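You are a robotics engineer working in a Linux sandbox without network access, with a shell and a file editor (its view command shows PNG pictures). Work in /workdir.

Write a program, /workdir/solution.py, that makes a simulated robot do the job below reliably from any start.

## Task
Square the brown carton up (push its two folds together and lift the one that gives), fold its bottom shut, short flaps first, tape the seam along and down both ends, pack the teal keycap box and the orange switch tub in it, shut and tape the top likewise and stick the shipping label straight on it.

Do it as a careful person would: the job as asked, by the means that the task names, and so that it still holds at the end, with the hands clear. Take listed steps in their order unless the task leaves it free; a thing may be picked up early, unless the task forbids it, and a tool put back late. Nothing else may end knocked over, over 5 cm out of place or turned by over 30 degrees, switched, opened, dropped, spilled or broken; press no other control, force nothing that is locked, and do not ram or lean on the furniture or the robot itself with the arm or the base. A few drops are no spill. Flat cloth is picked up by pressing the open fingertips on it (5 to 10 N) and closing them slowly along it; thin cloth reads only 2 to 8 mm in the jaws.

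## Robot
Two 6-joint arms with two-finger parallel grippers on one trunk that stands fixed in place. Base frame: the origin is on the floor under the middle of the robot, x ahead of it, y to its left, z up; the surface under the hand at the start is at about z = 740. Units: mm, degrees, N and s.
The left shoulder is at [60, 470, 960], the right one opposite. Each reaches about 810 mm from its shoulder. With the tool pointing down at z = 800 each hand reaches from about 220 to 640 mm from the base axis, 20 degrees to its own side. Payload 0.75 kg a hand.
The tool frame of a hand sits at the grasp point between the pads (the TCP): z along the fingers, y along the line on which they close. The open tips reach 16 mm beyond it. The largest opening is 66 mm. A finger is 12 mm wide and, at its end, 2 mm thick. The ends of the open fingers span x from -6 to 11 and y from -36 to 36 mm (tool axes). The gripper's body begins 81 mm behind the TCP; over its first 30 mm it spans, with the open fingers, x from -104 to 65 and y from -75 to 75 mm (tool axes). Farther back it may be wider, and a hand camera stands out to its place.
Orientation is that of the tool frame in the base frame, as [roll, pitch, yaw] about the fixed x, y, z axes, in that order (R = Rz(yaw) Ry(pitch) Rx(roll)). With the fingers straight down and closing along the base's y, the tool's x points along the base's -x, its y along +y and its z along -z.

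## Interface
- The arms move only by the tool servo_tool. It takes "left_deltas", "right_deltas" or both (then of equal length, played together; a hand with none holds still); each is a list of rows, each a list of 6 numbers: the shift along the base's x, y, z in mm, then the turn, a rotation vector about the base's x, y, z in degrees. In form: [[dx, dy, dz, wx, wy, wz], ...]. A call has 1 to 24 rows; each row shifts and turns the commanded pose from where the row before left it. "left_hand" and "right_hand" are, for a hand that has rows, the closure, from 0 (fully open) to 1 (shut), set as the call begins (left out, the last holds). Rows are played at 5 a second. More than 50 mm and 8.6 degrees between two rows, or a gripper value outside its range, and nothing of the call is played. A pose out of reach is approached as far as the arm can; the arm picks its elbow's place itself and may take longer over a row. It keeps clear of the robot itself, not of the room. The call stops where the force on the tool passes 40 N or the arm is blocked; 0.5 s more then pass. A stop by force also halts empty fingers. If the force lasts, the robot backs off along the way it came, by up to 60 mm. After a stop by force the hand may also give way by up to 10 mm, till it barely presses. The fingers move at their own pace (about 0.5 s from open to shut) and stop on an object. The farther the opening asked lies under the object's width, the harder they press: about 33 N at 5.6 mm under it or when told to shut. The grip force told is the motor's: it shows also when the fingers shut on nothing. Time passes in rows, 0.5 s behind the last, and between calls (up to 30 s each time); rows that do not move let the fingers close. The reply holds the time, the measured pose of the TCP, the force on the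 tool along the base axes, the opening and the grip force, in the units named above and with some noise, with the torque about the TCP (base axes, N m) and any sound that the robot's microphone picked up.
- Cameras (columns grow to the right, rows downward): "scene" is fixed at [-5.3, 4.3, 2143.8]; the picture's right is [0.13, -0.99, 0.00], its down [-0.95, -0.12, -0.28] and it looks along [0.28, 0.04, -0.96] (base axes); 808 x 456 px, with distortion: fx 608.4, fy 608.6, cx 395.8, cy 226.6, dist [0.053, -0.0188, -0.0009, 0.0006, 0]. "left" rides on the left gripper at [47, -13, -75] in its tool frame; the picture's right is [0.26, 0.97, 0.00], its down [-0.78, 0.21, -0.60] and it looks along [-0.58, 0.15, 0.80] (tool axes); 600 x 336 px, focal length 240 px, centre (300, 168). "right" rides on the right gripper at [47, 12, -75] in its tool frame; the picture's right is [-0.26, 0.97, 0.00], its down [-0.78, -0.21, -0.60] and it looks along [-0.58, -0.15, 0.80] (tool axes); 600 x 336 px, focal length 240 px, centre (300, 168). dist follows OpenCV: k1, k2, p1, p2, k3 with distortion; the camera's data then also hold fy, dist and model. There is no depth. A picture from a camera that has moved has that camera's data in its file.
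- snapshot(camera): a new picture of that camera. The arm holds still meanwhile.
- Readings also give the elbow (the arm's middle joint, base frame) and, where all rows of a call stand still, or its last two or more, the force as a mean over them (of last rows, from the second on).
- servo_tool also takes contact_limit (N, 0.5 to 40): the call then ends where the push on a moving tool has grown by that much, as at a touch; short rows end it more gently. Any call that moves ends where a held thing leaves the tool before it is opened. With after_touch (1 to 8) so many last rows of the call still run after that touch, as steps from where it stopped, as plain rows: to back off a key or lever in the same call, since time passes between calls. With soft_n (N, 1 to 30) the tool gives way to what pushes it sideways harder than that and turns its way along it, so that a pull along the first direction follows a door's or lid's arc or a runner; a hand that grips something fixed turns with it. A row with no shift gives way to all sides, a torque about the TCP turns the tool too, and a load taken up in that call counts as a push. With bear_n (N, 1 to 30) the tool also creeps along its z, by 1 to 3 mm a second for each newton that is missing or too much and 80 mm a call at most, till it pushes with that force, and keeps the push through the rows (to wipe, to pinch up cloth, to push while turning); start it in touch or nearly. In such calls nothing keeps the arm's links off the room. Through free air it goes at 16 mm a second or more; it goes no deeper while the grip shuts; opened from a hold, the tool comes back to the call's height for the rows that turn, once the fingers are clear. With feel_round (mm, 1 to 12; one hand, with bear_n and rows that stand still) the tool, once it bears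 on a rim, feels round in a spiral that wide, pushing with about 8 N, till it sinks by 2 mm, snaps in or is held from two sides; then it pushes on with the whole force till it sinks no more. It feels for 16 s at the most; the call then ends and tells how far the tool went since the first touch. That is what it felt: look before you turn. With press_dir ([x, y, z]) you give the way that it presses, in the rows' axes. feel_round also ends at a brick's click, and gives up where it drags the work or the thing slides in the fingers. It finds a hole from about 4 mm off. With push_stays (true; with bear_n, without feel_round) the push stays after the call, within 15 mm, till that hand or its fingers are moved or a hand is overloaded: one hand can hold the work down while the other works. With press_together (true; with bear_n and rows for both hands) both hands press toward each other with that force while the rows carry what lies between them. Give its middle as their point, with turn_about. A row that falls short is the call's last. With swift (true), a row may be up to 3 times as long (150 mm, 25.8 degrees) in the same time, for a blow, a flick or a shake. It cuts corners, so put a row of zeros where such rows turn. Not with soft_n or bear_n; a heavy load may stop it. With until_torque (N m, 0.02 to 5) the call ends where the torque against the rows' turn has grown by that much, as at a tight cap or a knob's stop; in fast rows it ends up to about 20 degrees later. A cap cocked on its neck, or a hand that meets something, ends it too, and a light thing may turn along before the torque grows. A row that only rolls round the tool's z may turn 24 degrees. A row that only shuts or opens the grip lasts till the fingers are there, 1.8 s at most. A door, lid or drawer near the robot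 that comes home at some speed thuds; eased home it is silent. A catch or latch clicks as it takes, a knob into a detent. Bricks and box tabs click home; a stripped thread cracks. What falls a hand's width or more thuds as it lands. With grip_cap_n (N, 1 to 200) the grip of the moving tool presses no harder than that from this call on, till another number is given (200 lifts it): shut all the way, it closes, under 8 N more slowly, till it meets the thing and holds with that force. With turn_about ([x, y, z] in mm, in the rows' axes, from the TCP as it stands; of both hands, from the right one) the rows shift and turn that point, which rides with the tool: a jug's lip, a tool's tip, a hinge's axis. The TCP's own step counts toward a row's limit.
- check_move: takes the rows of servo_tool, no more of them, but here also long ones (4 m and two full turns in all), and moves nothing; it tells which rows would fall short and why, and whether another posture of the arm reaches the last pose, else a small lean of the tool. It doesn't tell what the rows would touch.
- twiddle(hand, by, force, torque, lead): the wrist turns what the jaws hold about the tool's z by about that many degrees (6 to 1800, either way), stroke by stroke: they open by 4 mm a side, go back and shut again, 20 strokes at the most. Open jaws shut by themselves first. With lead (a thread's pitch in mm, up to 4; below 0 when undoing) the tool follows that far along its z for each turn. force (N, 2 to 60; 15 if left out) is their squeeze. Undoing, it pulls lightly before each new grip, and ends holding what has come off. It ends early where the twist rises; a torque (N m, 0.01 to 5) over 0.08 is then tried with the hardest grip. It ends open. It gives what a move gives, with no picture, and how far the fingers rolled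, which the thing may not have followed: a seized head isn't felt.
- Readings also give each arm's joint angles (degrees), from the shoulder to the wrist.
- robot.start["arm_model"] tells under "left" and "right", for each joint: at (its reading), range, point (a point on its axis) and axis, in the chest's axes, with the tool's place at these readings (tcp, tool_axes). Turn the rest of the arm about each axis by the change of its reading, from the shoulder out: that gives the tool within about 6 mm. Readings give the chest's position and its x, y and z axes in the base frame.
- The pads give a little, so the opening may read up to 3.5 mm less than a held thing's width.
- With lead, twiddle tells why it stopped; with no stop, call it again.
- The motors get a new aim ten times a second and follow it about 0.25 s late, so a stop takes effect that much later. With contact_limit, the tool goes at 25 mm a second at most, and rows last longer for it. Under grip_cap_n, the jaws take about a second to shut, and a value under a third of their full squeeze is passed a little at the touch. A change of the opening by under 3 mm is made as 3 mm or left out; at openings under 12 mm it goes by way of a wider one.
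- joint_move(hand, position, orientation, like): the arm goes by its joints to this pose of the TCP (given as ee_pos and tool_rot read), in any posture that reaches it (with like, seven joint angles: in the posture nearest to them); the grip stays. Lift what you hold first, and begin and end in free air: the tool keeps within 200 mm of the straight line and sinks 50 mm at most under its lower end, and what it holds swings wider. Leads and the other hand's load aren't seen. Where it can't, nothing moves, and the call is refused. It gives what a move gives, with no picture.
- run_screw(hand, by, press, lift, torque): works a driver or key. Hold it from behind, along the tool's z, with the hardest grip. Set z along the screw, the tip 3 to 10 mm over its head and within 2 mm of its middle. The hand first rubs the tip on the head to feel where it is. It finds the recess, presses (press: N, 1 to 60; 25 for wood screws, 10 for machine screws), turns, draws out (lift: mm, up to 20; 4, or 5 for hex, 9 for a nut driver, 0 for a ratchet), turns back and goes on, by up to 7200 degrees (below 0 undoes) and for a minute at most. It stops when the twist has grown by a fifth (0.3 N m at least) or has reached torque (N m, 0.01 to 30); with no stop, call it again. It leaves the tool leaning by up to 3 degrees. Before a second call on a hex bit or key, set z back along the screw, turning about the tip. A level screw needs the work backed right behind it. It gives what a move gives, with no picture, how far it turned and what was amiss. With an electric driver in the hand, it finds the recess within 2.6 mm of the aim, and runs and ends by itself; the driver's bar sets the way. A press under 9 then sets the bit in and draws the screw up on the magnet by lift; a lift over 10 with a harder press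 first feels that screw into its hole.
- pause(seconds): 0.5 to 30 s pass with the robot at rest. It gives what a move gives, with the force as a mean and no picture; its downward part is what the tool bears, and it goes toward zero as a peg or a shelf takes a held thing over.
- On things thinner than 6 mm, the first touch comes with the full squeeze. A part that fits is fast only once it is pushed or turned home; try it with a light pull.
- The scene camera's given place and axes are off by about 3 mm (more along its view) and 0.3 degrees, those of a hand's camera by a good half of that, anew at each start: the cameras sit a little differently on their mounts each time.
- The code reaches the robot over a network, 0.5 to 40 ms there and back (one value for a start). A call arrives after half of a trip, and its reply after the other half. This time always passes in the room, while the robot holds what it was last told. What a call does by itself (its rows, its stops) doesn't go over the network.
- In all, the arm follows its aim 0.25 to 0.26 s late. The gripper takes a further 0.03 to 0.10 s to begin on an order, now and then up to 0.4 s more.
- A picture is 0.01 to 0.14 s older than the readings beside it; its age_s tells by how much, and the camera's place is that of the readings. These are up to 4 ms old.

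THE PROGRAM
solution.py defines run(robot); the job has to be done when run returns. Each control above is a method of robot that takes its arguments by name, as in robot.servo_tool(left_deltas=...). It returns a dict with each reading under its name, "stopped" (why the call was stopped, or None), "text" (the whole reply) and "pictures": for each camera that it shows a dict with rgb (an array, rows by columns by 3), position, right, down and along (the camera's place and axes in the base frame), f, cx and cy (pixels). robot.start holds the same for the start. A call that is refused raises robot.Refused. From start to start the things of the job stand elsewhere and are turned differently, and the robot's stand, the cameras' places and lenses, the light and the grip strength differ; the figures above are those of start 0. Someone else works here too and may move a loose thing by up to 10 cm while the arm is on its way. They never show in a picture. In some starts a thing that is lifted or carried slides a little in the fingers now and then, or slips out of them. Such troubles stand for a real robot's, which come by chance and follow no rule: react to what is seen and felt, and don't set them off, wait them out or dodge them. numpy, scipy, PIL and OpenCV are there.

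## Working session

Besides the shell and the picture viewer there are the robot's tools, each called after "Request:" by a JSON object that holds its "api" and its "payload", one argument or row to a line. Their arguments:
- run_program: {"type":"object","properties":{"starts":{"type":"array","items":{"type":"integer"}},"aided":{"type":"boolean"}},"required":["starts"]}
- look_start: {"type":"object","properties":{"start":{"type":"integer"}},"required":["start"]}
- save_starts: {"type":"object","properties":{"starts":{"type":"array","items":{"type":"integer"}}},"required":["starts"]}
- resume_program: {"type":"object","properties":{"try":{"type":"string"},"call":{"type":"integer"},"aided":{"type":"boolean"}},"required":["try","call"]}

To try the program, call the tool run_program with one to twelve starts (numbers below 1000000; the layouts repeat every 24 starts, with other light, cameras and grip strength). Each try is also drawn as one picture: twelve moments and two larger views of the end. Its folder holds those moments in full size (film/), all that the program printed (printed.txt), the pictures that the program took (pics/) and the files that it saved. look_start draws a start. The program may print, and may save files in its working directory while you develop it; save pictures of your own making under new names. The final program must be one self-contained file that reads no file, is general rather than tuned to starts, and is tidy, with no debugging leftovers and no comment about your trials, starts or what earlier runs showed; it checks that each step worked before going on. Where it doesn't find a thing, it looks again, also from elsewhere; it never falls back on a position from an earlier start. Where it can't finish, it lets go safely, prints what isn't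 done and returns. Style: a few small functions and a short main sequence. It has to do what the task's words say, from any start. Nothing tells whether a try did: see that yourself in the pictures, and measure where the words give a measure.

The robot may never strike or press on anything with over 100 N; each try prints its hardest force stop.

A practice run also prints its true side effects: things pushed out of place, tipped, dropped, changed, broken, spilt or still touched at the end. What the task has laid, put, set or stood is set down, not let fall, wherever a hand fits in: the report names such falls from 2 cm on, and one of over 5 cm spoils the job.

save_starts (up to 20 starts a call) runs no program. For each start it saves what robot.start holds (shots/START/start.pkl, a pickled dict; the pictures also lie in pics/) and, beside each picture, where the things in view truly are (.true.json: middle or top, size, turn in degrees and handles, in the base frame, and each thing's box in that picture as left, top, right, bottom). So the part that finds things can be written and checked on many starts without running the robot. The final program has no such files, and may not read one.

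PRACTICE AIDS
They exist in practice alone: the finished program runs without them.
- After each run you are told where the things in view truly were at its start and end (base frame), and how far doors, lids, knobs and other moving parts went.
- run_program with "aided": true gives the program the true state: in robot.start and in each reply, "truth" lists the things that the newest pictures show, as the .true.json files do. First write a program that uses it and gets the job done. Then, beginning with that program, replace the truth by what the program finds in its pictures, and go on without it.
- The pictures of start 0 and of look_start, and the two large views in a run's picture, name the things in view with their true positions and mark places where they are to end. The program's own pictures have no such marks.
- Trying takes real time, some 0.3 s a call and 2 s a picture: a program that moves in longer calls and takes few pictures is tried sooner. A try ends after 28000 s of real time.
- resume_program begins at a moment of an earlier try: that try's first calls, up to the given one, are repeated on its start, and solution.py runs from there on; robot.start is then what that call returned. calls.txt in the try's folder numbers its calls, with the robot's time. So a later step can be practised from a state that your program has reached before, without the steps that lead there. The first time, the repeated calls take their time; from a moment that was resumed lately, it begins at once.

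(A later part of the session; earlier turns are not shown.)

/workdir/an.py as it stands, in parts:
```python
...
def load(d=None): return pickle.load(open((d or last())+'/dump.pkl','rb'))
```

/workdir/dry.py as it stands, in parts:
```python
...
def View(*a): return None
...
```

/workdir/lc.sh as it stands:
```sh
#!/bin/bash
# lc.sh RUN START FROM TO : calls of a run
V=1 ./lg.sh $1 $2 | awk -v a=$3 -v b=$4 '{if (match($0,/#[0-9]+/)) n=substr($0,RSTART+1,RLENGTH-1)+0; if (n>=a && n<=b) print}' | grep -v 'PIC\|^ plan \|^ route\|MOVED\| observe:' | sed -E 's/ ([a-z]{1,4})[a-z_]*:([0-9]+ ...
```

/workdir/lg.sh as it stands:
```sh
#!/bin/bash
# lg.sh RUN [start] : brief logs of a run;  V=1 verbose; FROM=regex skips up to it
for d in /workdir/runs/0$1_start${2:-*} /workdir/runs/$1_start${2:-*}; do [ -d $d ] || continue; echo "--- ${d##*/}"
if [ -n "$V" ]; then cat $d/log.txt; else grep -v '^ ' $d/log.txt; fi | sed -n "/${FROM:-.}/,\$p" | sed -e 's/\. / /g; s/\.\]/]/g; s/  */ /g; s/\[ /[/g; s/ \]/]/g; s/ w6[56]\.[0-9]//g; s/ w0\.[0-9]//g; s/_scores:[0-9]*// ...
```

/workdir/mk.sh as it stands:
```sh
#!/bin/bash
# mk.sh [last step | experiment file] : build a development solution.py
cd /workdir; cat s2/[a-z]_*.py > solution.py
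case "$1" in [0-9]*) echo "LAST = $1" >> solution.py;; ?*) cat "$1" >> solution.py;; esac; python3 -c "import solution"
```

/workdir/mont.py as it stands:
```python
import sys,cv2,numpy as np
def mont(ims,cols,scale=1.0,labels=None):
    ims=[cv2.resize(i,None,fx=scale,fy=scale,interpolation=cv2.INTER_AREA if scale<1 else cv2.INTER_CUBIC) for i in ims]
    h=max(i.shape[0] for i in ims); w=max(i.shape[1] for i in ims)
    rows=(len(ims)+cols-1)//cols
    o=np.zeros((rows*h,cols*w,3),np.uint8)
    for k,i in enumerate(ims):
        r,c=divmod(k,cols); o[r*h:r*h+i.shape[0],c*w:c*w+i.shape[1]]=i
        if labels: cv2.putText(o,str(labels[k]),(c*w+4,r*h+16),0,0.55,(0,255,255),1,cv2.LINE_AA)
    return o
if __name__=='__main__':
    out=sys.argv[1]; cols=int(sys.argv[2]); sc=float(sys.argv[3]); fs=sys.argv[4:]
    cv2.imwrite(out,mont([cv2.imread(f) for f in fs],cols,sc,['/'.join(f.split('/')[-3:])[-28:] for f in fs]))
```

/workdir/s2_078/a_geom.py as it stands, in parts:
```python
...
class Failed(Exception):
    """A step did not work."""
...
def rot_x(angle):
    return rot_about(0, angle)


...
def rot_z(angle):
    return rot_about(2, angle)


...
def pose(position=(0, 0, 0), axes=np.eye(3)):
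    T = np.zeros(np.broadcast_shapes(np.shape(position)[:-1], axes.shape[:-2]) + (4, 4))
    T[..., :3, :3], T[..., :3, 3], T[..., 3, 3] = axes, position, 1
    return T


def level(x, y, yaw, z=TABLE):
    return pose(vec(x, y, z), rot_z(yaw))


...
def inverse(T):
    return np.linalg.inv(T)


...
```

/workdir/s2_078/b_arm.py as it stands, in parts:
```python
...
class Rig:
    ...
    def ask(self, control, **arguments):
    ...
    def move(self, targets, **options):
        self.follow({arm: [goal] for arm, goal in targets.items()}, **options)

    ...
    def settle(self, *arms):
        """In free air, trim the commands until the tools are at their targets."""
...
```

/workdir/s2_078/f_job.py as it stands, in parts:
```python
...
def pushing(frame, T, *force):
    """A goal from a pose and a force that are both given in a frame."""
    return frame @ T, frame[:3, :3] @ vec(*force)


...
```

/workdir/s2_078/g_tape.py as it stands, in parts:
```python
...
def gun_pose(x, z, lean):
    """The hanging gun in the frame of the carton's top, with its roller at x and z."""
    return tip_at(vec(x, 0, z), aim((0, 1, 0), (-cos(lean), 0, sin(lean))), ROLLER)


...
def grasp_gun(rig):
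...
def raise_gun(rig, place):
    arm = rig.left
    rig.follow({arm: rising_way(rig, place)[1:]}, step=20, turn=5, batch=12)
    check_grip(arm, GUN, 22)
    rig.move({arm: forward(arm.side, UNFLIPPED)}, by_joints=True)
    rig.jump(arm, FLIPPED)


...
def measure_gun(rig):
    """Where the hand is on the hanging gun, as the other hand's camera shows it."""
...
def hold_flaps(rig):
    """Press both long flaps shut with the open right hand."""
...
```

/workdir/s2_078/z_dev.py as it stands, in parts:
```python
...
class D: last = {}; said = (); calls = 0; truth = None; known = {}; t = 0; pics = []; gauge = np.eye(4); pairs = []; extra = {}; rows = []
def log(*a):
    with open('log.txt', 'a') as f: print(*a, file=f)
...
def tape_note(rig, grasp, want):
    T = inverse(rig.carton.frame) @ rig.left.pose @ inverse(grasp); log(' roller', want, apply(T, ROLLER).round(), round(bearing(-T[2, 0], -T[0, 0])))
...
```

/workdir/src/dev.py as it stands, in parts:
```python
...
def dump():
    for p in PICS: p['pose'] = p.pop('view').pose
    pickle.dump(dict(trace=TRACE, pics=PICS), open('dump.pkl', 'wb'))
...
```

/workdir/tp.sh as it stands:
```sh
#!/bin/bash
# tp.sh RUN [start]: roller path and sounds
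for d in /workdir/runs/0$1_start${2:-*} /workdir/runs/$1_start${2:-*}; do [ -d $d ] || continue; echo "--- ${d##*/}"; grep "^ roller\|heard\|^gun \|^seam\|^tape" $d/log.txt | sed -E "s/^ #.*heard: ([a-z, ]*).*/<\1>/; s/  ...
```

```bash
cd /workdir; for r in "75 0" "75 2" "75 3" "76 0" "78 0" "79 4"; do echo $r; V=1 ./lg.sh $r | grep -B1 "roller (-118, -42" | grep -v "^--" | cut -c1-100 | sed 's/run_tape:[0-9]*//' | head -4; done; grep -l "does not catch" runs/*/log.txt; grep -c "roller (-118, -42" runs/*/log.txt | grep -v ":0"
```

```text
75 0
 #295  l[239 -101 1039] e[-2 0 -3] F[-3 -12 -7] w22.0 slip[4 -1 -1] ['heard: rip'] bbf=
 roller (-118, -42, -6) [-117 3 -44] -7
75 2
 #307  l[243 -81 1032] e[-1 -1 -4] F[-2 -11 -8] w21.9 slip[0 2 -3] ['heard: rip'] bbf=9
 roller (-118, -42, -6) [-117 -0 -45] -7
75 3
 #306  l[249 -82 1041] e[1 -2 0] F[-2 -10 -7] w21.9 slip[0 -1 -1] ['heard: rip'] bbf=90
 roller (-118, -42, -6) [-116 -2 -41] -7
76 0
 #591  l[210 -58 969] e[-2 0 -1] F[-2 -10 -8] w22.0 slip[0 0 -1] ['heard: rip'] btf=90 
 roller (-118, -42, -6) [-116 2 -41] -7
78 0
 #592  l[213 -58 965] e[1 1 -5] F[-2 -8 -8] w22.0 slip[0 0 -1] ['heard: rip'] btf=90 bw
 roller (-118, -42, -6) [-112 2 -45] -7
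79 4
 #468  l[251 -57 1046] e[5 1 4] F[-1 -10 -7] w22.6 slip[8 -3 -3] bbf=90 bw=92 fbf=90 lb
 roller (-118, -42, -6) [-109 -2 -37] -7
 #469  l[258 -57 1046] e[10 4 3] F[-2 7 -2] w23.1 slip[9 -3 -2] bbf=90 bw=92 fbf=90 lbf
 roller (-118, -42, -6) [-102 -1 -37] -8
runs/071_start4/log.txt
runs/071_start5/log.txt
runs/079_start4/log.txt
runs/069_start0/log.txt:1
runs/069_start1/log.txt:2
runs/069_start6/log.txt:4
runs/071_start2/log.txt:1
runs/071_start3/log.txt:2
runs/071_start4/log.txt:5
runs/071_start5/log.txt:10
runs/071_start6/log.txt:4
runs/075_start0/log.txt:1
runs/075_start2/log.txt:1
runs/075_start3/log.txt:1
runs/076_start0/log.txt:1
runs/077_start0/log.txt:1
runs/078_start0/log.txt:1
runs/079_start4/log.txt:15
```

View /workdir/runs/079_start4/film.png

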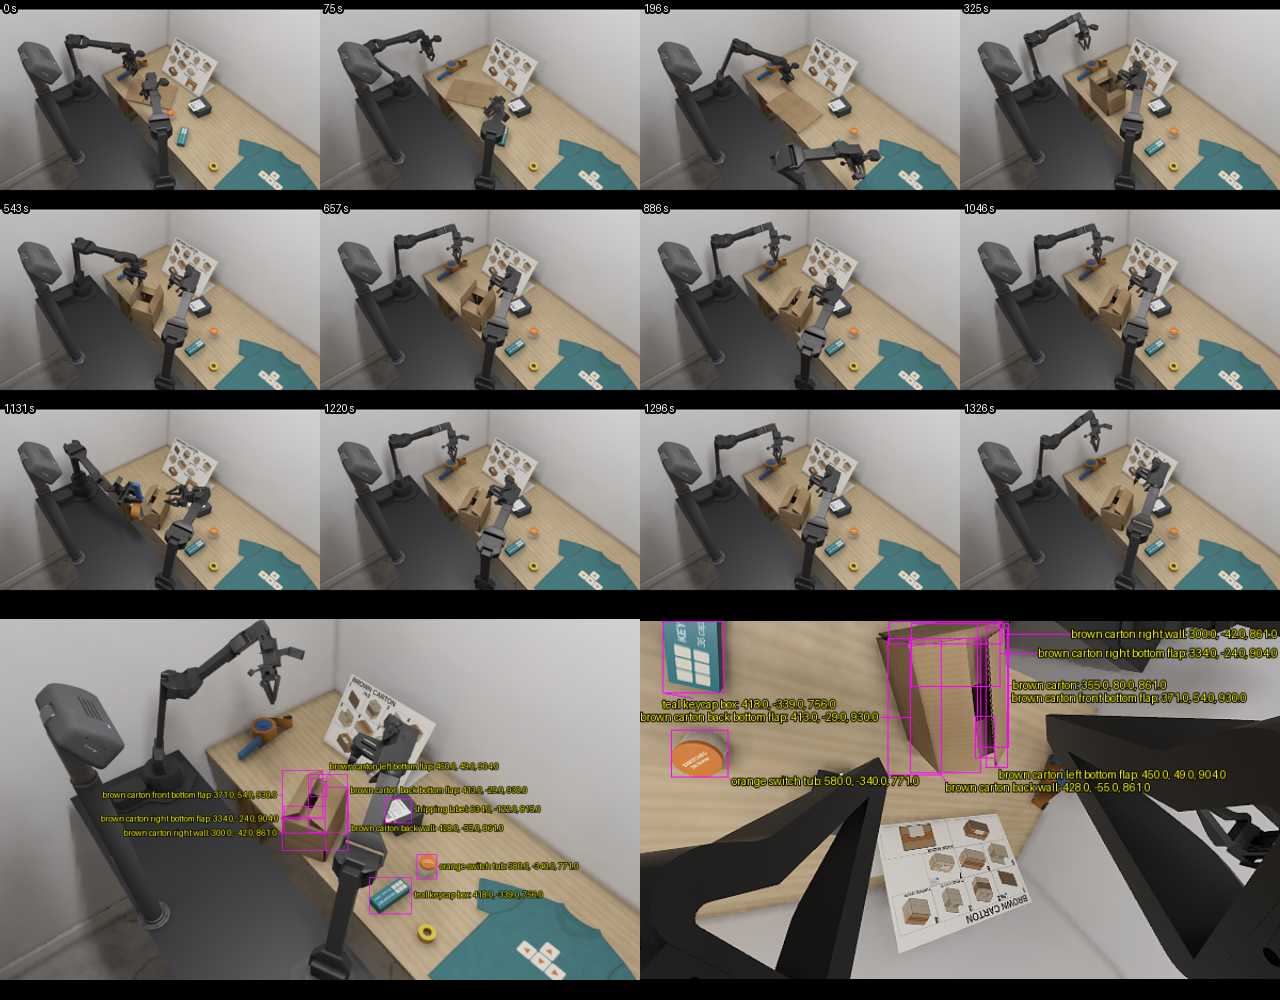

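```bash
cd /workdir; cat > t_x.py <<'E'
from off import *
import solution as S
for r,idx in (('079_start4',(74,78)),):
    P=pickle.load(open('runs/'+r+'/dump.pkl','rb'))['pics']
    for i in idx:
        for t in P[i]['truth']:
            if 'gun' in t['name'] or 'tape' in t['name']: print(t)
        print(P[i]['gauge'].round(3))
E
python3 t_x.py; ./tp.sh 71 | cut -c1-420;  ./tp.sh 69 | cut -c1-420
```

```text
{'name': 'blue tape gun', 'centre': [184.0, -81.0, 1111.0], 'size': [307.0, 125.0, 58.0], 'yaw': -26.0, 'tilt': 98, 'foot_top_z': [949.0, 1272.0], 'handles': [[185.0, -67.0, 1205.0]]}
[[ 1.   0.   0.   7.1]
 [-0.   1.   0.   1.2]
 [ 0.   0.   1.   0. ]
 [ 0.   0.   0.   1. ]]
{'name': 'blue tape gun', 'centre': [184.0, -83.0, 1112.0], 'size': [307.0, 125.0, 58.0], 'yaw': -26.0, 'tilt': 98, 'foot_top_z': [950.0, 1274.0], 'handles': [[185.0, -68.0, 1206.0]]}
[[ 1.   0.   0.   7.1]
 [-0.   1.   0.   1.2]
 [ 0.   0.   1.   0. ]
 [ 0.   0.   0.   1. ]]
--- 071_start0

--- 071_start2

gun q0.44 [2 5.7 -6.9 0.3 -13.9 -0.9] true [13.8 -0 -4.3] roller err [-1.5 -3.1 2.6] seam [0 0.4 -0.9] 0.35 height 0.5179590393175886 (-140,20,-6)[-140 0 19] (-130,-42,-6)[-130 2 -45] <r> (-118,-42,-6)[-118 -2 -38] (-117,-20,-10)[-114 -2 -14] <r> (-117,0,-15)[-106 -5 15] (-113,11,-20)[-102 -1 22] (-103,15,-22)[-100 -2 24] (-85,12,-22)[-89 -1 14] <r,r> (-40,12,-15)[-44 -1 14] <r,r> (20,12,0)[20 -1 14] <r,r> (80,12,0)[
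--- 071_start3

gun q0.42 [-6.2 2.9 -7.1 0.1 -45.1 -0.2] true [45.6 -7.3 -5.1] roller err [-1.2 -2.5 3.8] seam [0 2.3 -1.2] 0.35 height -0.08289073999787888 (-140,20,-6)[-141 0 19] (-130,-42,-6)[-132 0 -44] (-118,-42,-6)[-117 -2 -40] <r> (-118,-42,-6)[-115 -3 -38] (-117,-20,-10)[-115 -5 -13] <r> (-117,0,-15)[-109 -6 10] (-113,11,-20)[-100 -4 19] (-103,15,-22)[-95 -2 20] (-85,12,-22)[-90 -2 14] <r> (-40,12,-15)[-39 -0 12] <r> <snap> 
--- 071_start4

gun q0.43 [-4.3 3.9 -8.5 -0.7 -41.1 0.1] true [41 -6.3 -5.2] roller err [-1.9 -3.4 2.5] seam [0 -1.6 0.2] 0.34 height 0.8744384898097906 (-140,20,-6)[-141 1 17] (-130,-42,-6)[-130 2 -45] (-118,-42,-6)[-115 -0 -41] (-118,-42,-6)[-110 1 -41] (-118,-42,-6)[-109 1 -43] (-118,-42,-6)[-110 1 -41] (-118,-42,-6)[-108 1 -43] 
--- 071_start5

gun q0.39 [-6.6 -0.6 -9.1 0.5 -41 0.3] true [40.1 -8.9 -5.9] roller err [-2.4 -0.9 0.6] seam [0 -0.9 0.5] 0.32 height -0.0037873980473932534 (-140,20,-6)[-140 1 18] (-130,-42,-6)[-130 2 -44] (-118,-42,-6)[-118 -3 -39] <r> (-118,-42,-6)[-116 -0 -39] (-117,-20,-10)[-117 -3 -15] (-117,0,-15)[-112 -6 8] (-113,11,-20)[-101 -5 19] (-103,15,-22)[-97 -5 23] <r> (-85,12,-22)[-93 -3 14] <r> (-40,12,-15)[-41 -2 13] <r> <snap> 
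gun q0.38 [-5.3 -1.4 -7.1 0.7 -49.9 0.8] true [49 -6.6 -4.6] roller err [-1.7 -1.7 0 ] seam [0 4 -0.7] 0.32 height 0.41053566894424875 (-140,20,-6)[-141 1 19] (-130,-42,-6)[-129 2 -44] (-118,-42,-6)[-114 1 -44] <r> (-118,-42,-6)[-114 1 -42] (-117,-20,-10)[-115 -2 -19] (-117,0,-15)[-112 -4 5] (-113,11,-20)[-101 -4 16] (-103,15,-22)[-98 -4 21] <r> (-85,12,-22)[-88 -1 13] <r,r> (-40,12,-15)[-41 -2 13] <r> <snap> 
gun q0.36 [-6.5 -0.6 -6.2 -0.4 -48.7 1.1] true [49.1 -6.5 -5 ] roller err [-0.6 -2.2 2 ] seam [0 3.8 -1.4] 0.31 height 0.5820940803099575 (-140,20,-6)[-141 1 17] (-130,-42,-6)[-130 1 -44] (-118,-42,-6)[-115 0 -45] (-118,-42,-6)[-115 0 -42] (-118,-42,-6)[-113 -2 -42] (-118,-42,-6)[-115 -1 -42] (-118,-42,-6)[-113 -2 -44] 
gun q0.32 [-8 -2.6 -5.8 0.7 -43.5 -0.8] true [42.2 -6 -4.7] roller err [2.4 4.3 -2.8] seam [0 4.4 -0.6] 0.32 height 0.22125671054038776 (-140,20,-6)[-141 1 18] (-130,-42,-6)[-131 2 -45] <r> (-118,-42,-6)[-120 2 -45] (-117,-20,-10)[-116 -2 -17] (-117,0,-15)[-108 -3 8] (-113,11,-20)[-102 -2 15] (-103,15,-22)[-97 -2 17] <r> (-85,12,-22)[-91 -0 9] <r> (-40,12,-15)[-38 -1 8] <r> <snap> 
--- 071_start6

gun q0.40 [-12.1 2.5 -4.5 0.8 -32.8 -0.7] true [32 -10.8 -4.6] roller err [1.7 -0.9 -2.2] seam [0 -1.1 -0.4] 0.34 height 0.1402938630535573 (-140,20,-6)[-138 0 18] (-130,-42,-6)[-129 4 -45] (-118,-42,-6)[-114 0 -42] (-118,-42,-6)[-111 0 -39] (-118,-42,-6)[-109 1 -42] (-118,-42,-6)[-110 -0 -40] <thud> 
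--- 069_start0
(-140,20,-6)[-139 -1 17] (-130,-42,-6)[-133 1 -44] <r> (-118,-42,-6)[-119 -0 -44] (-117,-20,-10)[-113 -1 -15] <r> (-117,0,-15)[-107 -4 12] (-113,11,-20)[-98 -1 17] (-103,15,-22)[-96 -2 19] <r> (-85,12,-22)[-86 -1 12] <r> (-40,12,-15)[-38 0 11] <r,r> (20,12,0)[24 4 11] <r> (80,12,0)[85 4 11] <r> (100,12,15)[113 8 5] (118,13,35)[131 5 6] (130,0,55)[133 2 -1] (130,-42,60)[133 3 -42] (120,-42,60)[120 2 -44] (119,-50,58)[
--- 069_start1
(-140,20,-6)[-141 2 22] (-130,-42,-6)[-130 1 -41] <r> (-118,-42,-6)[-118 -0 -43] (-117,-20,-10)[-114 -4 -14] <r> (-117,0,-15)[-102 -7 12] (-113,11,-20)[-101 -4 19] (-103,15,-22)[-99 -6 20] <r> (-85,12,-22)[-91 -2 11] <r,r> (-40,12,-15)[-39 -2 11] <r,r> (20,12,0)[22 3 11] <r> (80,12,0)[81 1 11] <r,r> (100,12,15)[104 3 11] (118,13,35)[127 6 8] (130,0,55)[131 4 -0] <r> (130,-42,60)[137 -3 -20] (120,-42,60)[132 1 -20] <r
--- 069_start3

--- 069_start4
<thud,thud,thud,thud> 
--- 069_start5

--- 069_start6
(-140,20,-6)[-134 -6 36] (-130,-42,-6)[-143 -25 5] (-118,-42,-6)[-113 -16 -4] (-118,-42,-6)[-103 -16 -7] (-118,-42,-6)[-94 -14 -5] (-118,-42,-6)[-107 -13 -12] 
```

```bash
cd /workdir; cat > ex/catch.py <<'E'

def run_tape(rig, grasp):
    (left, right), carton = rig.arms, rig.carton
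    def lead(stations, step=6, swerve=0, roll=0):
        frame = carton.frame @ pose((-121, 0, -42), rot_z(swerve) @ rot_x(roll)) @ pose((121, 0, 42))
        for x, z, lean, forward_push, upward_push in stations:
            rig.move({left: pushing(frame, gun_pose(x, z, lean) @ grasp, forward_push, 0, upward_push)}, step=step)
            tape_note(rig, grasp, (x, z, lean, forward_push, swerve, roll))
    held = hold_flaps(rig)
    lead([(-140, 20, -6, 0, 0), (-130, -42, -6, 0, 0)], step=15)
    rig.settle(left); rig.heard = ""
    r = rig.ask("pause", seconds=.5); log('gripforce', r['left_gripper_force'])
    for lean in (-6, -16, -26, -36):
        lead([(-130, -42, lean, 0, 0)])
        for push in (2.5, 4.5):
            lead([(-118, -42, lean, push, 0)])
            if "rip" in rig.heard: break
        View(rig, left); View(rig)
        r = rig.ask("pause", seconds=.5); log('gripforce', r['left_gripper_force'], [t for t in D.truth if 'gun' in t['name']])
        if "rip" in rig.heard: break
    log('caught', lean, push, rig.heard)
    raise Failed('end')

def experiment(rig):
    place = grasp_gun(rig); raise_gun(rig, place); run_tape(rig, measure_gun(rig))
E
./mk.sh ex/catch.py
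```

```text
(no output)
```

Request:
{"api": "resume_program", "payload": {
  "try": "079_start4",
  "call": 428,
  "aided": true
}}

```text
start 4: the program ran to its end; ended at 819 s after 47 calls; force stops 0; side effects: parcel back bottom is still touched; parcel front bottom is still touched; parcel gun is still touched; picture: runs/080_start4/film.png
truly, at the start (base frame, mm): teal keycap box middle [411.0, -232.0, 756.0], turned -144.0 degrees; brown carton inside top [414.0, 258.0, 818.0], turned -54.0 degrees; orange switch tub middle [457.0, -50.0, 771.0], turned 177.0 degrees; shipping label middle [634.0, -122.0, 815.0], turned -101.0 degrees; brown carton left bottom flap middle [363.0, 259.0, 748.0], turned to 0.0 degrees (shut 90.0, open 0.0); brown carton left wall middle [428.0, 306.0, 748.0], turned to 2.0 degrees (shut 90.0, open 0.0); brown carton front bottom flap middle [378.0, 232.0, 742.0], turned to 0.0 degrees (shut 90.0, open 0.0); brown carton left top flap middle [493.0, 353.0, 748.0], turned to 0.0 degrees (shut 90.0, open 0.0); brown carton front top flap middle [513.0, 331.0, 742.0], turned to 0.0 degrees (shut 90.0, open 0.0); brown carton back bottom flap middle [466.0, 111.0, 751.0], turned to 0.0 degrees (shut 90.0, open 0.0); brown carton back wall middle [534.0, 160.0, 751.0], turned to 178.0 degrees (shut 90.0, open 0.0); brown carton back top flap middle [602.0, 209.0, 751.0], turned to 0.0 degrees (shut 90.0, open 0.0); blue tape gun middle [504.0, 537.0, 769.0], turned 11.0 degrees
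truly, at the end (base frame, mm): teal keycap box middle [418.0, -339.0, 756.0], turned 179.0 degrees; brown carton inside top [393.0, 26.0, 901.0], turned -155.0 degrees; orange switch tub middle [580.0, -340.0, 771.0], turned 135.0 degrees; shipping label middle [634.0, -122.0, 815.0], turned -101.0 degrees; blue tape gun middle [224.0, -60.0, 1003.0], turned 23.0 degrees; brown carton front bottom flap middle [376.0, 61.0, 907.0], turned to 90.3 degrees (shut 90.0, open 0.0); brown carton back bottom flap middle [403.0, -12.0, 907.0], turned to 90.3 degrees (shut 90.0, open 0.0); brown carton back wall middle [420.0, -46.0, 861.0], turned to 92.4 degrees (shut 90.0, open 0.0); brown carton right wall middle [293.0, -21.0, 861.0], turned to 87.6 degrees (shut 90.0, open 0.0); brown carton back top flap middle [419.0, -46.0, 778.0], turned to 0.6 degrees (shut 90.0, open 0.0); brown carton right top flap middle [293.0, -21.0, 782.0], turned to 0.1 degrees (shut 90.0, open 0.0); label feeder middle [666.0, -128.0, 777.0], turned -101.0 degrees; carton leaflet middle [832.0, 179.0, 873.0], turned -86.0 degrees
truly, parts that move: brown carton left bottom flap turns from 90 (shut) to 0 (open) degrees: 0 at the start, 0 to 116.3 on the way, 90 at the end; brown carton left wall turns from 90 (shut) to 0 (open) degrees: 2 at the start, 2 to 94.1 on the way, 87.5 at the end; brown carton front bottom flap turns from 90 (shut) to 0 (open) degrees: 0 at the start, -3.9 to 90.3 on the way, 90.3 at the end; brown carton left top flap turns from 90 (shut) to 0 (open) degrees: 0 at the start, 0 to 0.5 on the way, 0.2 at the end; brown carton front top flap turns from 90 (shut) to 0 (open) degrees: 0 at the start, -1.9 to 7.6 on the way, 0.9 at the end; brown carton back bottom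 flap turns from 90 (shut) to 0 (open) degrees: 0 at the start, -2 to 90.3 on the way, 90.3 at the end; brown carton back wall turns from 90 (shut) to 0 (open) degrees: 178 at the start, 85.9 to 178 on the way, 92.4 at the end; brown carton back top flap turns from 90 (shut) to 0 (open) degrees: 0 at the start, -4.8 to 4.3 on the way, 0.6 at the end
```

```bash
cd /workdir; V=1 ./lg.sh 80 | sed -n '/^gun q/,$p' | grep -v "PIC\|plan\|hold_fl" | sed -E 's/ bbf=.*//; s/run_tape:[0-9]+//' | cut -c1-230 | tail -32
```

```text
gun q0.44 [-0.4 2 -4.3 0.6 -7.4 0.5] true [7.4 -1 -1.9] roller err [-0.9 -3.5 2.8]
seam [0 1.1 -0.9] 0.34 height 1
 #462  l[226 -68 1098] e[-1 0 -4] F[-1 0 -1] w21.9 slip[7 -1 -2]
 roller (-140, 20, -6, 0, 0, 0) [-141 1 16] -6
 #463  l[234 -63 1036] e[-2 0 -4] F[0 0 0] w21.9 slip[8 -1 -2]
 roller (-130, -42, -6, 0, 0, 0) [-131 2 -46] -6
 #464  l[237 -65 1042] e[1 -1 1] F[1 -1 -10] w21.9 slip[7 0 -2]
 #465  l[237 -63 1039] e[1 1 -1] F[1 -8 -5] w21.9 slip[8 -1 -2]
 #466  l[235 -64 1040] e[0 -1 0] F[0 0 -10] w21.9 slip[7 0 -2]
 #467  slip[7 -1 -2]
gripforce 18.1
 #468  l[235 -65 1041] e[-1 -1 1] F[-1 -2 -7] w21.9 slip[7 0 -2]
 roller (-130, -42, -6, 0, 0, 0) [-132 -1 -41] -6
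 #469  l[245 -60 1040] e[-2 -1 0] F[0 -11 -7] w21.9 slip[8 -1 -2] ['heard: rip']
 roller (-118, -42, -6, 2.5, 0, 0) [-118 -1 -42] -7
 #472  slip[8 -1 -2]
gripforce 18.3 [{'name': 'blue tape gun', 'centre': [224.0, -60.0, 1003.0], 'size': [307.0, 125.0, 58.0], 'yaw': 23.0, 'tilt': 90, 'foot_top_z': [844.0, 1162.0], 'handles': [[230.0, -56.0, 1098.0]]}]
caught -6 2.5 rip
TROUBLE run end #472 [('experiment', 2268), ('run_tape', 2265)]
```

```bash
cd /workdir; for s in 0 2 3 4 5 6; do FROM="== stand_up\|STAGE stand_up" W=110 ./lg.sh 75 $s | grep -v "^site\|^plan\|^find\|^MOVED\|^route" | head -8; done; grep -n "class Tucking" -A16 s2_072/f_job.py;  grep -n "class Tucking" -A16 runs/075_start0/solution.py
```

```text
--- 075_start0
== stand_up call 202 t 306 cpu 41
carton #217 P41 q0.32 [395 158 70 2 92 -1 70 -1] true [394 159 71 2 90 -1 68 -1]
carton #229 P44 q0.30 [379 7 35 4 92 -1 69 -2] true [379 7 35 2 90 -1 68 -1]
carton #255 P47 q0.32 [380 4 34 4 86 54 86 49] true [379 4 34 3 89 53 89 47]
== fold_flaps call 256 t 403 cpu 62
gun q0.42 [-2.3 4 -5.9 0.1 -4.3 -0.3] true [3.5 -0.1 -1] roller err [2.5 -3.2 2.4]
seam [0 0.3 0.2] 0.31 height -3
--- 075_start2
== stand_up call 209 t 331 cpu 45
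carton #224 P41 q0.34 [436 143 74 3 72 -2 90 -2] true [434 143 74 3 71 -1 92 -1]
carton #236 P44 q0.32 [396 8 27 3 72 -1 90 0] true [395 7 27 2 71 -1 91 -1]
carton #264 P47 q0.36 [395 11 27 4 88 49 86 54] true [394 10 27 2 89 47 89 53]
== fold_flaps call 265 t 421 cpu 58
gun q0.43 [3 5.3 -6.1 0.6 -0.1 -0.8] true [-0.2 2.5 -4.2] roller err [0.1 -2.8 1.3]
seam [0 -1.6 -0] 0.36 height 1
--- 075_start3
== stand_up call 212 t 308 cpu 38
carton #227 P37 q0.33 [401 170 78 3 73 -1 87 -2] true [401 170 78 2 70 -1 88 -1]
carton #239 P40 q0.32 [397 6 28 3 73 2 87 -4] true [398 5 28 2 70 -1 88 -1]
carton #267 P43 q0.36 [396 9 28 5 89 48 86 54] true [396 8 27 2 89 47 89 53]
== fold_flaps call 268 t 403 cpu 58
gun q0.43 [-0.7 1.7 -5 -0.1 -0.6 0.4] true [0.3 -1.5 -1] roller err [-1 -3 3.1]
seam [0 0.5 -1.2] 0.36 height 0
--- 075_start4
== stand_up call 213 t 330 cpu 45
TROUBLE fold_flaps a move fell short (stopped in row 5 (left hand): the force on the tool passed its limit at 
carton #231 P43 q0.21 [541 195 115 25 36 0 -3 10] true [537 179 113 36 28 -22 1 -1]
TROUBLE fold_flaps the right hand cannot get to where it is needed #231 [('tuck_short_flaps', 1498), ('push_fl
carton #241 P46 q0.34 [539 177 113 38 28 -23 3 -3] true [537 179 113 36 28 -22 1 -1]
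TROUBLE fold_flaps the right hand cannot get to where it is needed #241 [('tuck_short_flaps', 1498), ('push_fl
carton #251 P49 q0.35 [538 177 113 37 28 -23 2 -4] true [537 179 113 36 28 -22 1 -1]
--- 075_start5
== stand_up call 199 t 311 cpu 43
carton #214 P39 q0.35 [397 167 70 3 69 -3 85 -1] true [395 168 70 2 67 -1 86 -1]
carton #226 P42 q0.34 [357 23 36 4 71 -2 84 -1] true [356 22 36 2 67 -1 86 -1]
carton #252 P45 q0.11 [346 -49 -33 4 78 34 86 51] 
carton #258 P48 q0.12 [557 -6 82 5 90 52 88 57] 
TROUBLE fold_flaps the carton is not to be seen as it should be #258 [('fold_long_flaps', 1514), ('observe', 1
carton #268 P51 q0.10 [423 -61 52 -6 90 45 82 46] 
--- 075_start6
== stand_up call 201 t 310 cpu 42
carton #216 P39 q0.35 [389 156 72 3 72 -1 87 -2] true [388 155 71 2 72 -1 90 -1]
carton #228 P42 q0.33 [367 -9 31 3 74 -1 89 -3] true [366 -12 31 2 72 -1 89 -1]
carton #256 P45 q0.32 [353 -36 57 2 72 4 79 3] true [355 -38 58 2 71 1 78 5]
carton #282 P48 q0.31 [381 -76 67 2 72 10 76 2] true [384 -79 67 1 72 4 77 6]
TROUBLE fold_flaps the right hand cannot get to where it is needed #282 [('fold_long_flaps', 1513), ('crease_l
carton #292 P51 q0.31 [383 -77 67 2 73 8 77 3] true [384 -79 67 1 72 4 77 6]
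```

```bash
cd /workdir; W=170 ./lc.sh 75 2 256 266; W=170 ./lc.sh 75 3 205 214;  W=170 ./lc.sh 79 3 207 214; W=170 ./lc.sh 79 5 209 216
```

```text
 #256 crea1487 l[427 89 910] e[2 1 4] F[0 1 7] bbf=90 bw=91 fbf=90 lbf=90 lw=88 rbf=90 rw=88
 #257 crea1489 bbf=90 bw=91 fbf=90 lbf=90 lw=88 rbf=90 rw=88
 #258 crea1490 l[412 109 1013] e[-1 -1 1] F[0 0 -3] r[478 -44 1007] e[-1 -1 -4] F[0 0 -3] bbf=52 bw=92 fbf=47 lbf=88 lw=87 rbf=88 rw=87
carton #264 P47 q0.36 [395 11 27 4 88 49 86 54] true [394 10 27 2 89 47 89 53]
 #265 stag2055 bbf=52 bw=92 fbf=47 lbf=88 lw=87 rbf=88 rw=87
== fold_flaps call 265 t 421 cpu 58
 #266 park662 r[277 -572 1002] e[0 -1 -4] F[4 -2 2] bbf=52 bw=92 fbf=47 lbf=88 lw=87 rbf=88 rw=87
carton #211 P34 q0.26 [393 158 78 10 33 0 0 -3] true [394 159 77 8 32 -3 0 -1]
 #212 stag2055 bw=99 lbf=31 lw=80 rw=80
== stand_up call 212 t 308 cpu 38
 #213 push1446 l[402 268 1026] e[-2 3 0] F[-1 0 1] bw=99 lbf=31 lw=80 rw=80
 #214 push1446 r[375 6 1022] e[-1 -2 -3] F[0 -1 2] bw=99 lbf=31 lw=80 rw=80
 #207 push1529 l[397 272 1029] e[1 1 2] F[-5 2 0] bw=99 lbf=31 lw=80 rw=80
 #208 push1529 r[380 5 1024] e[-2 -1 -2] F[0 0 2] bw=99 lbf=31 lw=80 rw=80
 #209 push1530 l[394 270 976] e[-2 0 0] F[0 0 2] r[382 6 976] e[-1 -2 0] F[1 0 3] bw=99 lbf=31 lw=80 rw=80
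 #210 push1531 l[389 249 958] e[1 2 2] F[2 2 3] r[390 44 973] e[-5 0 -1] F[-4 -11 -1] bw=96 lbf=43 lw=83 rbf=6 rw=83
 #211 push1531 l[388 242 939] e[4 5 0] F[1 4 5] r[398 75 958] e[-8 3 4] F[-5 -16 2] bw=87 lbf=71 lw=92 rbf=14 rw=92
 #212 push1531 l[385 234 919] e[2 1 0] F[0 0 4] r[399 88 928] e[-11 5 -3] F[-5 -12 0] bw=92 lbf=84 lw=87 rw=87
 #213 push1531 l[384 235 902] e[1 -2 2] F[1 -3 3] r[399 92 912] e[-11 8 7] F[2 3 10] bw=92 lbf=96 lw=87 rbf=3 rw=87
 #214 push1531 l[386 242 884] e[-1 -6 1] F[0 -6 2] r[397 84 911] e[-8 13 29] F[3 7 12] bw=90 lbf=109 lw=89 rbf=-6 rw=89
TROUBLE fold_flaps a flap is stuck #214 [('tuck_short_flaps', 1606), ('push_flaps', 1531)]
 #209 push1529 l[387 278 1028] e[-1 -2 3] F[-5 2 -1] bw=100 lbf=27 lw=79 rw=79
 #210 push1529 r[379 5 1024] e[-2 -2 -2] F[0 0 3] bw=100 lbf=27 lw=79 rw=79
 #211 push1530 l[387 277 975] e[0 -1 1] F[1 -1 3] r[380 6 974] e[-1 -3 -1] F[1 1 3] bw=100 lbf=27 lw=79 rw=79
 #212 push1531 l[381 254 958] e[2 1 1] F[2 2 5] r[387 46 970] e[-5 1 -4] F[-5 -11 -2] bw=96 lbf=41 lw=83 rbf=5 rw=83
 #213 push1531 l[379 247 938] e[4 6 1] F[2 3 5] r[394 74 954] e[-7 1 -1] F[-5 -16 0] bw=87 lbf=68 lw=92 rbf=12 rw=92
 #214 push1531 l[381 241 921] e[7 5 4] F[2 3 10] r[399 85 928] e[-6 0 -3] F[-6 -16 2] bw=92 lbf=88 lw=87 rbf=5 rw=87
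 #215 push1531 l[390 245 907] e[15 5 10] F[6 1 18] r[402 85 913] e[-2 0 8] F[0 -1 14] bw=92 lbf=98 lw=87 rbf=4 rw=87
 #216 push1531 l[393 246 904] e[15 -5 25] F[0 -2 30] r[402 78 913] e[2 6 30] F[5 4 12] bw=92 lbf=100 lw=87 rbf=-4 rw=87
TROUBLE fold_flaps a flap is stuck #216 [('tuck_short_flaps', 1606), ('push_flaps', 1531)]
```

```bash
cd /workdir; for s in 3 5; do V=1 ./lg.sh 79 $s | grep "wedge_open\|stand_up:" | grep "#" | sed -E 's/ r\[.*F\[[^]]*\]//; s/wedge_open:[0-9]*/w/; s/stand_up:[0-9]*/s/' | cut -c1-120; done; W=170 ./lc.sh 75 4 214 219
```

```text
 #173 w bw=89 lw=90 rw=90
 #174 w l[412 311 821] e[0 -1 1] F[5 -1 -5] bw=89 lw=90 rw=90
 #175 w l[313 329 832] e[-2 0 -1] F[3 0 -4] bw=89 lw=90 rw=90
 #176 w l[311 313 793] e[-2 1 0] F[-3 1 3] bw=89 lw=90 rw=90
 #177 w l[310 279 791] e[-31 45 -3] F[1 7 -5] bw=89 lbf=24 lw=90 rw=90
 #178 w l[328 245 792] e[-12 11 -2] F[-5 7 -2] bw=90 lbf=66 lw=90 rw=90
 #179 w l[343 238 793] e[3 4 -1] F[-4 3 -2] bw=92 lbf=61 lw=87 rw=87
 #180 w l[316 329 830] e[0 -1 -3] F[-1 -1 -5] bw=93 lbf=32 lw=87 rw=87
 #181 w bw=100 fbf=-3 lbf=32 lw=79 rw=79
 #182 w bw=100 fbf=-3 lbf=32 lw=79 rw=79
 #190 s l[460 306 950] e[-2 0 0] F[-6 -1 2] bw=100 fbf=-3 lbf=32 lw=79 rw=79
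 #191 s bw=100 fbf=-3 lbf=32 lw=79 rw=79
 #192 s l[465 309 833] e[2 2 0] F[-5 0 2] bw=100 fbf=-3 lbf=32 lw=79 rw=79
 #193 s l[452 276 832] e[6 11 -1] F[13 16 -5] bw=98 lbf=31 lw=81 rw=81
 #194 s l[446 270 948] e[-6 4 65] F[11 11 -5] bw=88 lbf=31 lw=91 rw=91
 #195 s l[443 270 948] e[-9 4 65] F[8 11 -4] bw=91 lbf=31 lw=88 rw=88
 #196 s l[454 272 884] e[1 6 0] F[-1 13 1] bw=91 lbf=31 lw=88 rw=88
 #197 s l[453 273 867] e[-2 1 -1] F[-6 0 2] bw=98 lbf=31 lw=81 rw=81
 #198 s l[461 311 949] e[-1 -1 0] F[7 0 -3] bw=99 lbf=31 lw=80 rw=80
 #175 w bw=89 lw=90 rw=90
 #176 w l[404 311 818] e[1 -1 -2] F[5 -1 -5] bw=89 lw=90 rw=90
 #177 w l[309 328 831] e[2 -1 -2] F[4 0 -5] bw=89 lw=90 rw=90
 #178 w l[305 312 790] e[1 1 -3] F[-3 0 3] bw=89 lw=90 rw=90
 #179 w l[301 276 791] e[-30 42 -3] F[2 5 -4] bw=89 lbf=23 lw=90 rw=90
 #180 w l[319 242 790] e[-13 9 -4] F[-4 4 -5] bw=88 lbf=55 lw=91 rw=91
 #181 w l[334 238 792] e[3 5 -2] F[-4 4 -3] bw=87 lbf=60 lw=92 rw=92
 #182 w l[307 329 829] e[0 0 -4] F[-2 0 -4] bw=87 lbf=28 lw=92 rw=92
 #183 w bw=102 fbf=-3 lbf=28 lw=77 rw=77
 #184 w bw=102 fbf=-3 lbf=28 lw=77 rw=77
 #192 s l[442 312 950] e[-2 0 0] F[1 0 1] bw=102 fbf=-3 lbf=28 lw=77 rw=77
 #193 s bw=102 fbf=-3 lbf=28 lw=77 rw=77
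 #194 s l[443 314 833] e[0 2 0] F[-7 0 2] bw=102 fbf=-3 lbf=28 lw=77 rw=77
 #195 s l[435 280 831] e[6 11 -2] F[8 14 -5] bw=98 lbf=27 lw=81 rw=81
 #196 s l[430 274 949] e[-6 4 66] F[6 10 -3] bw=88 lbf=27 lw=91 rw=91
 #197 s l[427 274 948] e[-8 4 65] F[11 11 -4] bw=89 lbf=27 lw=90 rw=90
 #198 s l[437 275 882] e[1 5 -1] F[-2 12 2] bw=89 lbf=27 lw=90 rw=90
 #199 s l[438 278 868] e[1 2 -1] F[-2 0 1] bw=96 lbf=27 lw=84 rw=84
 #200 s l[443 317 949] e[1 0 0] F[7 0 -5] bw=100 lbf=27 lw=79 rw=79
 #214 push1446 l[466 257 1028] e[1 1 0] F[-8 3 -3] bw=100 lbf=27 lw=79 rw=79
 #215 push1446 r[411 -9 1027] e[2 -6 3] F[2 2 3] bw=100 lbf=27 lw=79 rw=79
 #216 push1446 r[410 -3 1024] e[0 0 -1] F[0 0 1] bw=100 lbf=27 lw=79 rw=79
 #217 push1448 l[467 256 976] e[2 2 -1] F[1 0 2] r[410 -1 974] e[1 -1 0] F[0 1 3] bw=100 lbf=27 lw=79 rw=79
 #218 push1449 l[462 233 959] e[6 6 78] F[2 4 9] r[415 46 967] e[-14 -14 87] F[-8 -15 -2] bw=114 fbf=-12 lbf=32 lw=65 rbf=10 rw=65
 #219 push1449 l[471 230 945] e[14 3 65] F[5 8 25] r[431 70 946] e[2 10 66] F[-8 -24 8] btf=9 bw=124 fbf=-33 ftf=-9 lbf=48 lw=55 rw=55
```

```bash
cd /workdir; cat > t_x.py <<'E'
from off import *
import glob
for d in sorted(glob.glob('runs/07[59]_start*/dump.pkl')):
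    P=pickle.load(open(d,'rb'))['pics']
    p=next((p for p in P if 'fit' in p),None)
    if p is None: continue
    e=p['carton'][1]; f=p['fit'][0]
    print(d[5:15], 'expected',e[:3].round(),'moved in wall frame',(inverse(level(*e[:3]))@level(*f[:3]))[:2,3].round(), round(f[2]-e[2],1), f[3:].round())
E
python3 t_x.py; sed -n '/^def slide_flat/,/^def push_folds/p' s2/f_job.py
```

```text
075_start0 expected [ 376.  162. -101.] moved in wall frame [-11.  27.] -10.2 [14. 29. -4. -1. -5.]
075_start2 expected [418. 143. -99.] moved in wall frame [-6. 23.] -8.5 [10. 32. -3.  1. -4.]
075_start3 expected [ 386.  160. -100.] moved in wall frame [-14.  20.] -7.3 [11. 33. -2. -3. -2.]
075_start4 expected [ 426.  143. -100.] moved in wall frame [-16.  30.] -9.8 [12. 33. -5.  0. -4.]
075_start5 expected [ 379.  164. -100.] moved in wall frame [-8. 28.] -12.2 [12. 33. -3.  2. -5.]
075_start6 expected [ 379.  156. -101.] moved in wall frame [-8. 15.] -7.7 [10. 34. -4.  1. -4.]
079_start2 expected [413. 144. -99.] moved in wall frame [-11.  20.] -7.0 [11. 31. -2. -1. -4.]
079_start3 expected [385. 161. -99.] moved in wall frame [-11.  28.] -12.6 [12. 35. -2. -4. -5.]
079_start4 expected [405. 157. -85.] moved in wall frame [-18.  28.] -10.0 [14. 27. -1.  1. -3.]
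079_start5 expected [377. 160. -99.] moved in wall frame [-16.  26.] -9.3 [13. 30. -1.  2. -5.]
079_start6 expected [ 377.  156. -100.] moved in wall frame [-10.  24.] -9.6 [12. 32. -5.  1. -5.]
def slide_flat(rig, way):
    """Slide the flat carton along the first stretch of a way: with two fingertips, or straight with one."""
    lengths = np.cumprod(press_pairs(rig, way), 0).sum(0)
    apart = norm(PRESS_POINTS[:, None] - PRESS_POINTS)
    pair = np.unravel_index((lengths * (apart + 200)).argmax(), lengths.shape)
    straight = np.sum(np.abs(yaw_of(way) - yaw_of(way[0])) < 0.01)
    if max(lengths[pair], straight) < 2:
        raise Failed("the flat carton cannot be turned where it lies")
    if lengths[pair] >= straight:
        points = {arm: apply(way[:lengths[pair]], PRESS_POINTS[i]) for arm, i in zip(rig.arms, pair)}
    else:
        points = {rig.left: apply(way[:straight], (15, 0, 9))}
    paths = {arm: press_pose(arm, along) for arm, along in points.items()}
    travel(rig, {arm: raised(path[0], 60) for arm, path in paths.items()}, 0)
    rig.move({arm: raised(path[0], 14) for arm, path in paths.items()}, step=15)
    rig.move({arm: (path[0], -8 * UP) for arm, path in paths.items()}, step=7)
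    rig.follow({arm: [(b, 3 * unit(origin(b) - origin(a) + 1e-6) - 8 * UP) for a, b in zip(path, path[1:])]
                for arm, path in paths.items()}, step=14, batch=12)
    rig.follow({arm: [(path[-1], -8 * UP), raised(path[-1], 15), raised(path[-1], 70)] for arm, path in paths.items()})
    rig.places[FLAT] = way[len(paths[rig.left]) - 1]


def place_flat(rig):
    """Bring the flat carton to where both hands can square it up."""
    for _ in range(8):
        park(rig, rig.right)
        place = locate(rig, FLAT, views_from(rig, {rig.left: vantage(rig, rig.left, origin(rig.places[FLAT]), 400, (10, 25))}))
        site = better_site(rig, squaring_scores, place, np.arange(rig.edge + 105, 470, 15), range(40, 260, 15), (-92, -100, -108, -116))
        if site is None:
            return place
        slide_flat(rig, sliding_way(rig, place, site))
    raise Failed("the flat carton does not slide to a free place")


def push_folds(rig):
```

```bash
cd /workdir; sed -n '/^def pinch_pose/,/^def swivel/p' runs/075_start0/solution.py; W=190 ./lc.sh 75 5 231 247 | sed -E 's/ (bw|lw|rw)=[0-9]+//g; s/ F\[[^]]*\]//g';
```

```text
 #231 crea1482 l[379 107 916] e[2 -1 4] lbf=78 rbf=80
 #232 crea1486 r[472 -57 965] e[-2 -3 -1] lbf=78 rbf=80
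 #233 crea1487 r[462 -40 964] e[32 -46 58] bbf=3 lbf=79 rbf=71
 #234 crea1487 r[461 -31 962] e[32 -37 55] bbf=10 ftf=3 lbf=79 rbf=71
 #235 crea1487 r[465 -29 950] e[35 -35 44] w64.5 bbf=11 fbf=3 ftf=4 lbf=79 rbf=72
 #236 crea1487 r[467 -26 948] e[37 -32 42] w64.8 bbf=11 fbf=4 ftf=5 lbf=80 rbf=72
 #237 crea1487 r[471 -21 948] e[41 -28 41] bbf=11 fbf=4 ftf=6 lbf=80 rbf=72
 #238 crea1485 l[334 167 1016] e[2 -2 1] bbf=9 btf=-21 lbf=74 rbf=71
 #239 crea1486 l[331 167 967] e[-1 -2 2] bbf=9 btf=-21 lbf=74 rbf=71
 #240 crea1487 l[347 149 967] e[-30 41 62] bbf=9 btf=-21 lbf=74 rbf=72
 #241 crea1487 l[359 131 959] e[-18 23 54] bbf=9 btf=-21 lbf=74 rbf=72
 #242 crea1487 l[366 124 948] e[-11 16 43] bbf=9 btf=-18 fbf=8 lbf=74 rbf=72
 #243 crea1487 l[371 118 930] e[-6 10 24] bbf=9 btf=-8 ftf=-9 lbf=74 rbf=72
 #244 crea1487 l[376 111 921] e[0 3 15] bbf=9 ftf=-17 lbf=75 rbf=72
 #245 crea1489 bbf=12 ftf=-17 lbf=81 rbf=72
 #246 crea1490 l[362 127 1011] e[1 -2 1] r[448 -20 1012] e[2 -5 0] btf=-6 ftf=-6 lbf=67 rbf=71
```

```bash
cd /workdir; W=190 ./lc.sh 75 6 236 251 | sed -E 's/ (bw|lw|rw)=[0-9]+//g; s/ F\[[^]]*\]//g'; W=190 ./lc.sh 75 3 247 261 | sed -E 's/ (bw|lw|rw)=[0-9]+//g; s/ F\[[^]]*\]//g'
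```

```text
 #236 crea1486 r[478 -100 965] e[-1 -2 0] lbf=75 rbf=89
 #237 crea1487 r[466 -79 966] e[27 -47 59] bbf=4 lbf=76 rbf=87
 #238 crea1487 r[464 -69 964] e[25 -36 57] bbf=13 lbf=76 rbf=82
 #239 crea1487 r[468 -65 957] e[29 -32 51] w64.5 bbf=14 ftf=4 lbf=76 rbf=80
 #240 crea1487 r[471 -61 956] e[32 -28 50] w64.8 bbf=14 ftf=5 lbf=77 rbf=80
 #241 crea1487 r[476 -56 956] e[37 -23 50] bbf=15 ftf=6 lbf=78 rbf=81
 #242 crea1485 l[354 138 1015] e[-1 1 -1] bbf=14 btf=-22 lbf=77 ltf=3 rbf=81
 #243 crea1486 l[353 138 967] e[-2 0 1] bbf=14 btf=-22 lbf=77 ltf=3 rbf=81
 #244 crea1487 l[368 116 967] e[-26 42 62] bbf=15 btf=-22 lbf=77 ltf=3 rbf=81
 #245 crea1487 l[377 98 960] e[-17 25 55] bbf=15 btf=-22 lbf=77 ltf=3 rbf=81
 #246 crea1487 l[383 90 958] e[-10 16 53] bbf=15 btf=-16 fbf=10 ftf=-4 lbf=77 rbf=81
 #247 crea1487 l[391 85 936] e[-2 12 30] bbf=16 btf=-4 fbf=6 ftf=-16 lbf=77 rbf=81
 #248 crea1487 l[394 80 917] e[0 7 11] bbf=17 ftf=-18 lbf=79 rbf=82
 #249 crea1489 bbf=16 ftf=-17 lbf=82 rbf=80
 #250 crea1490 l[382 97 1010] e[1 2 -1] r[452 -58 1009] e[0 -3 -3] bbf=5 btf=-6 ftf=-5 lbf=71 rbf=79
 #247 crea1486 r[504 -90 963] e[-1 -1 -1] lbf=85 rbf=88
 #248 crea1487 r[495 -70 965] e[26 -49 59] bbf=4 lbf=85 rbf=86
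 #249 crea1487 r[492 -58 963] e[24 -37 56] bbf=12 ftf=5 lbf=85 rbf=82
 #250 crea1487 r[490 -44 958] e[21 -23 51] bbf=27 ftf=5 lbf=85 rbf=82
 #251 crea1487 r[482 -32 935] e[13 -11 28] bbf=58 ftf=5 lbf=87 rbf=87
 #252 crea1487 r[478 -28 913] e[9 -6 7] bbf=89 ftf=4 lbf=89 rbf=89
 #253 crea1485 l[389 149 1016] e[-3 0 -1] bbf=90 ftf=4 lbf=89 rbf=89
 #254 crea1486 l[388 151 964] e[-4 2 -3] bbf=90 ftf=4 lbf=89 rbf=89
 #255 crea1487 l[402 131 964] e[-24 46 57] bbf=90 fbf=11 ftf=3 lbf=90 rbf=90
 #256 crea1487 l[411 114 958] e[-14 28 51] bbf=90 btf=3 fbf=31 lbf=90 rbf=90
 #257 crea1487 l[419 99 944] e[-7 14 37] bbf=90 btf=3 fbf=53 lbf=90 rbf=90
 #258 crea1487 l[423 90 927] e[-2 5 20] bbf=90 btf=3 fbf=73 lbf=90 rbf=90
 #259 crea1487 l[425 86 910] e[0 1 4] bbf=90 fbf=90 lbf=90 rbf=90
 #260 crea1489 bbf=90 btf=3 fbf=90 lbf=90 rbf=90
 #261 crea1490 l[411 109 1009] e[-2 1 -2] r[481 -45 1011] e[0 -1 -1] bbf=52 fbf=47 lbf=88 rbf=88
```

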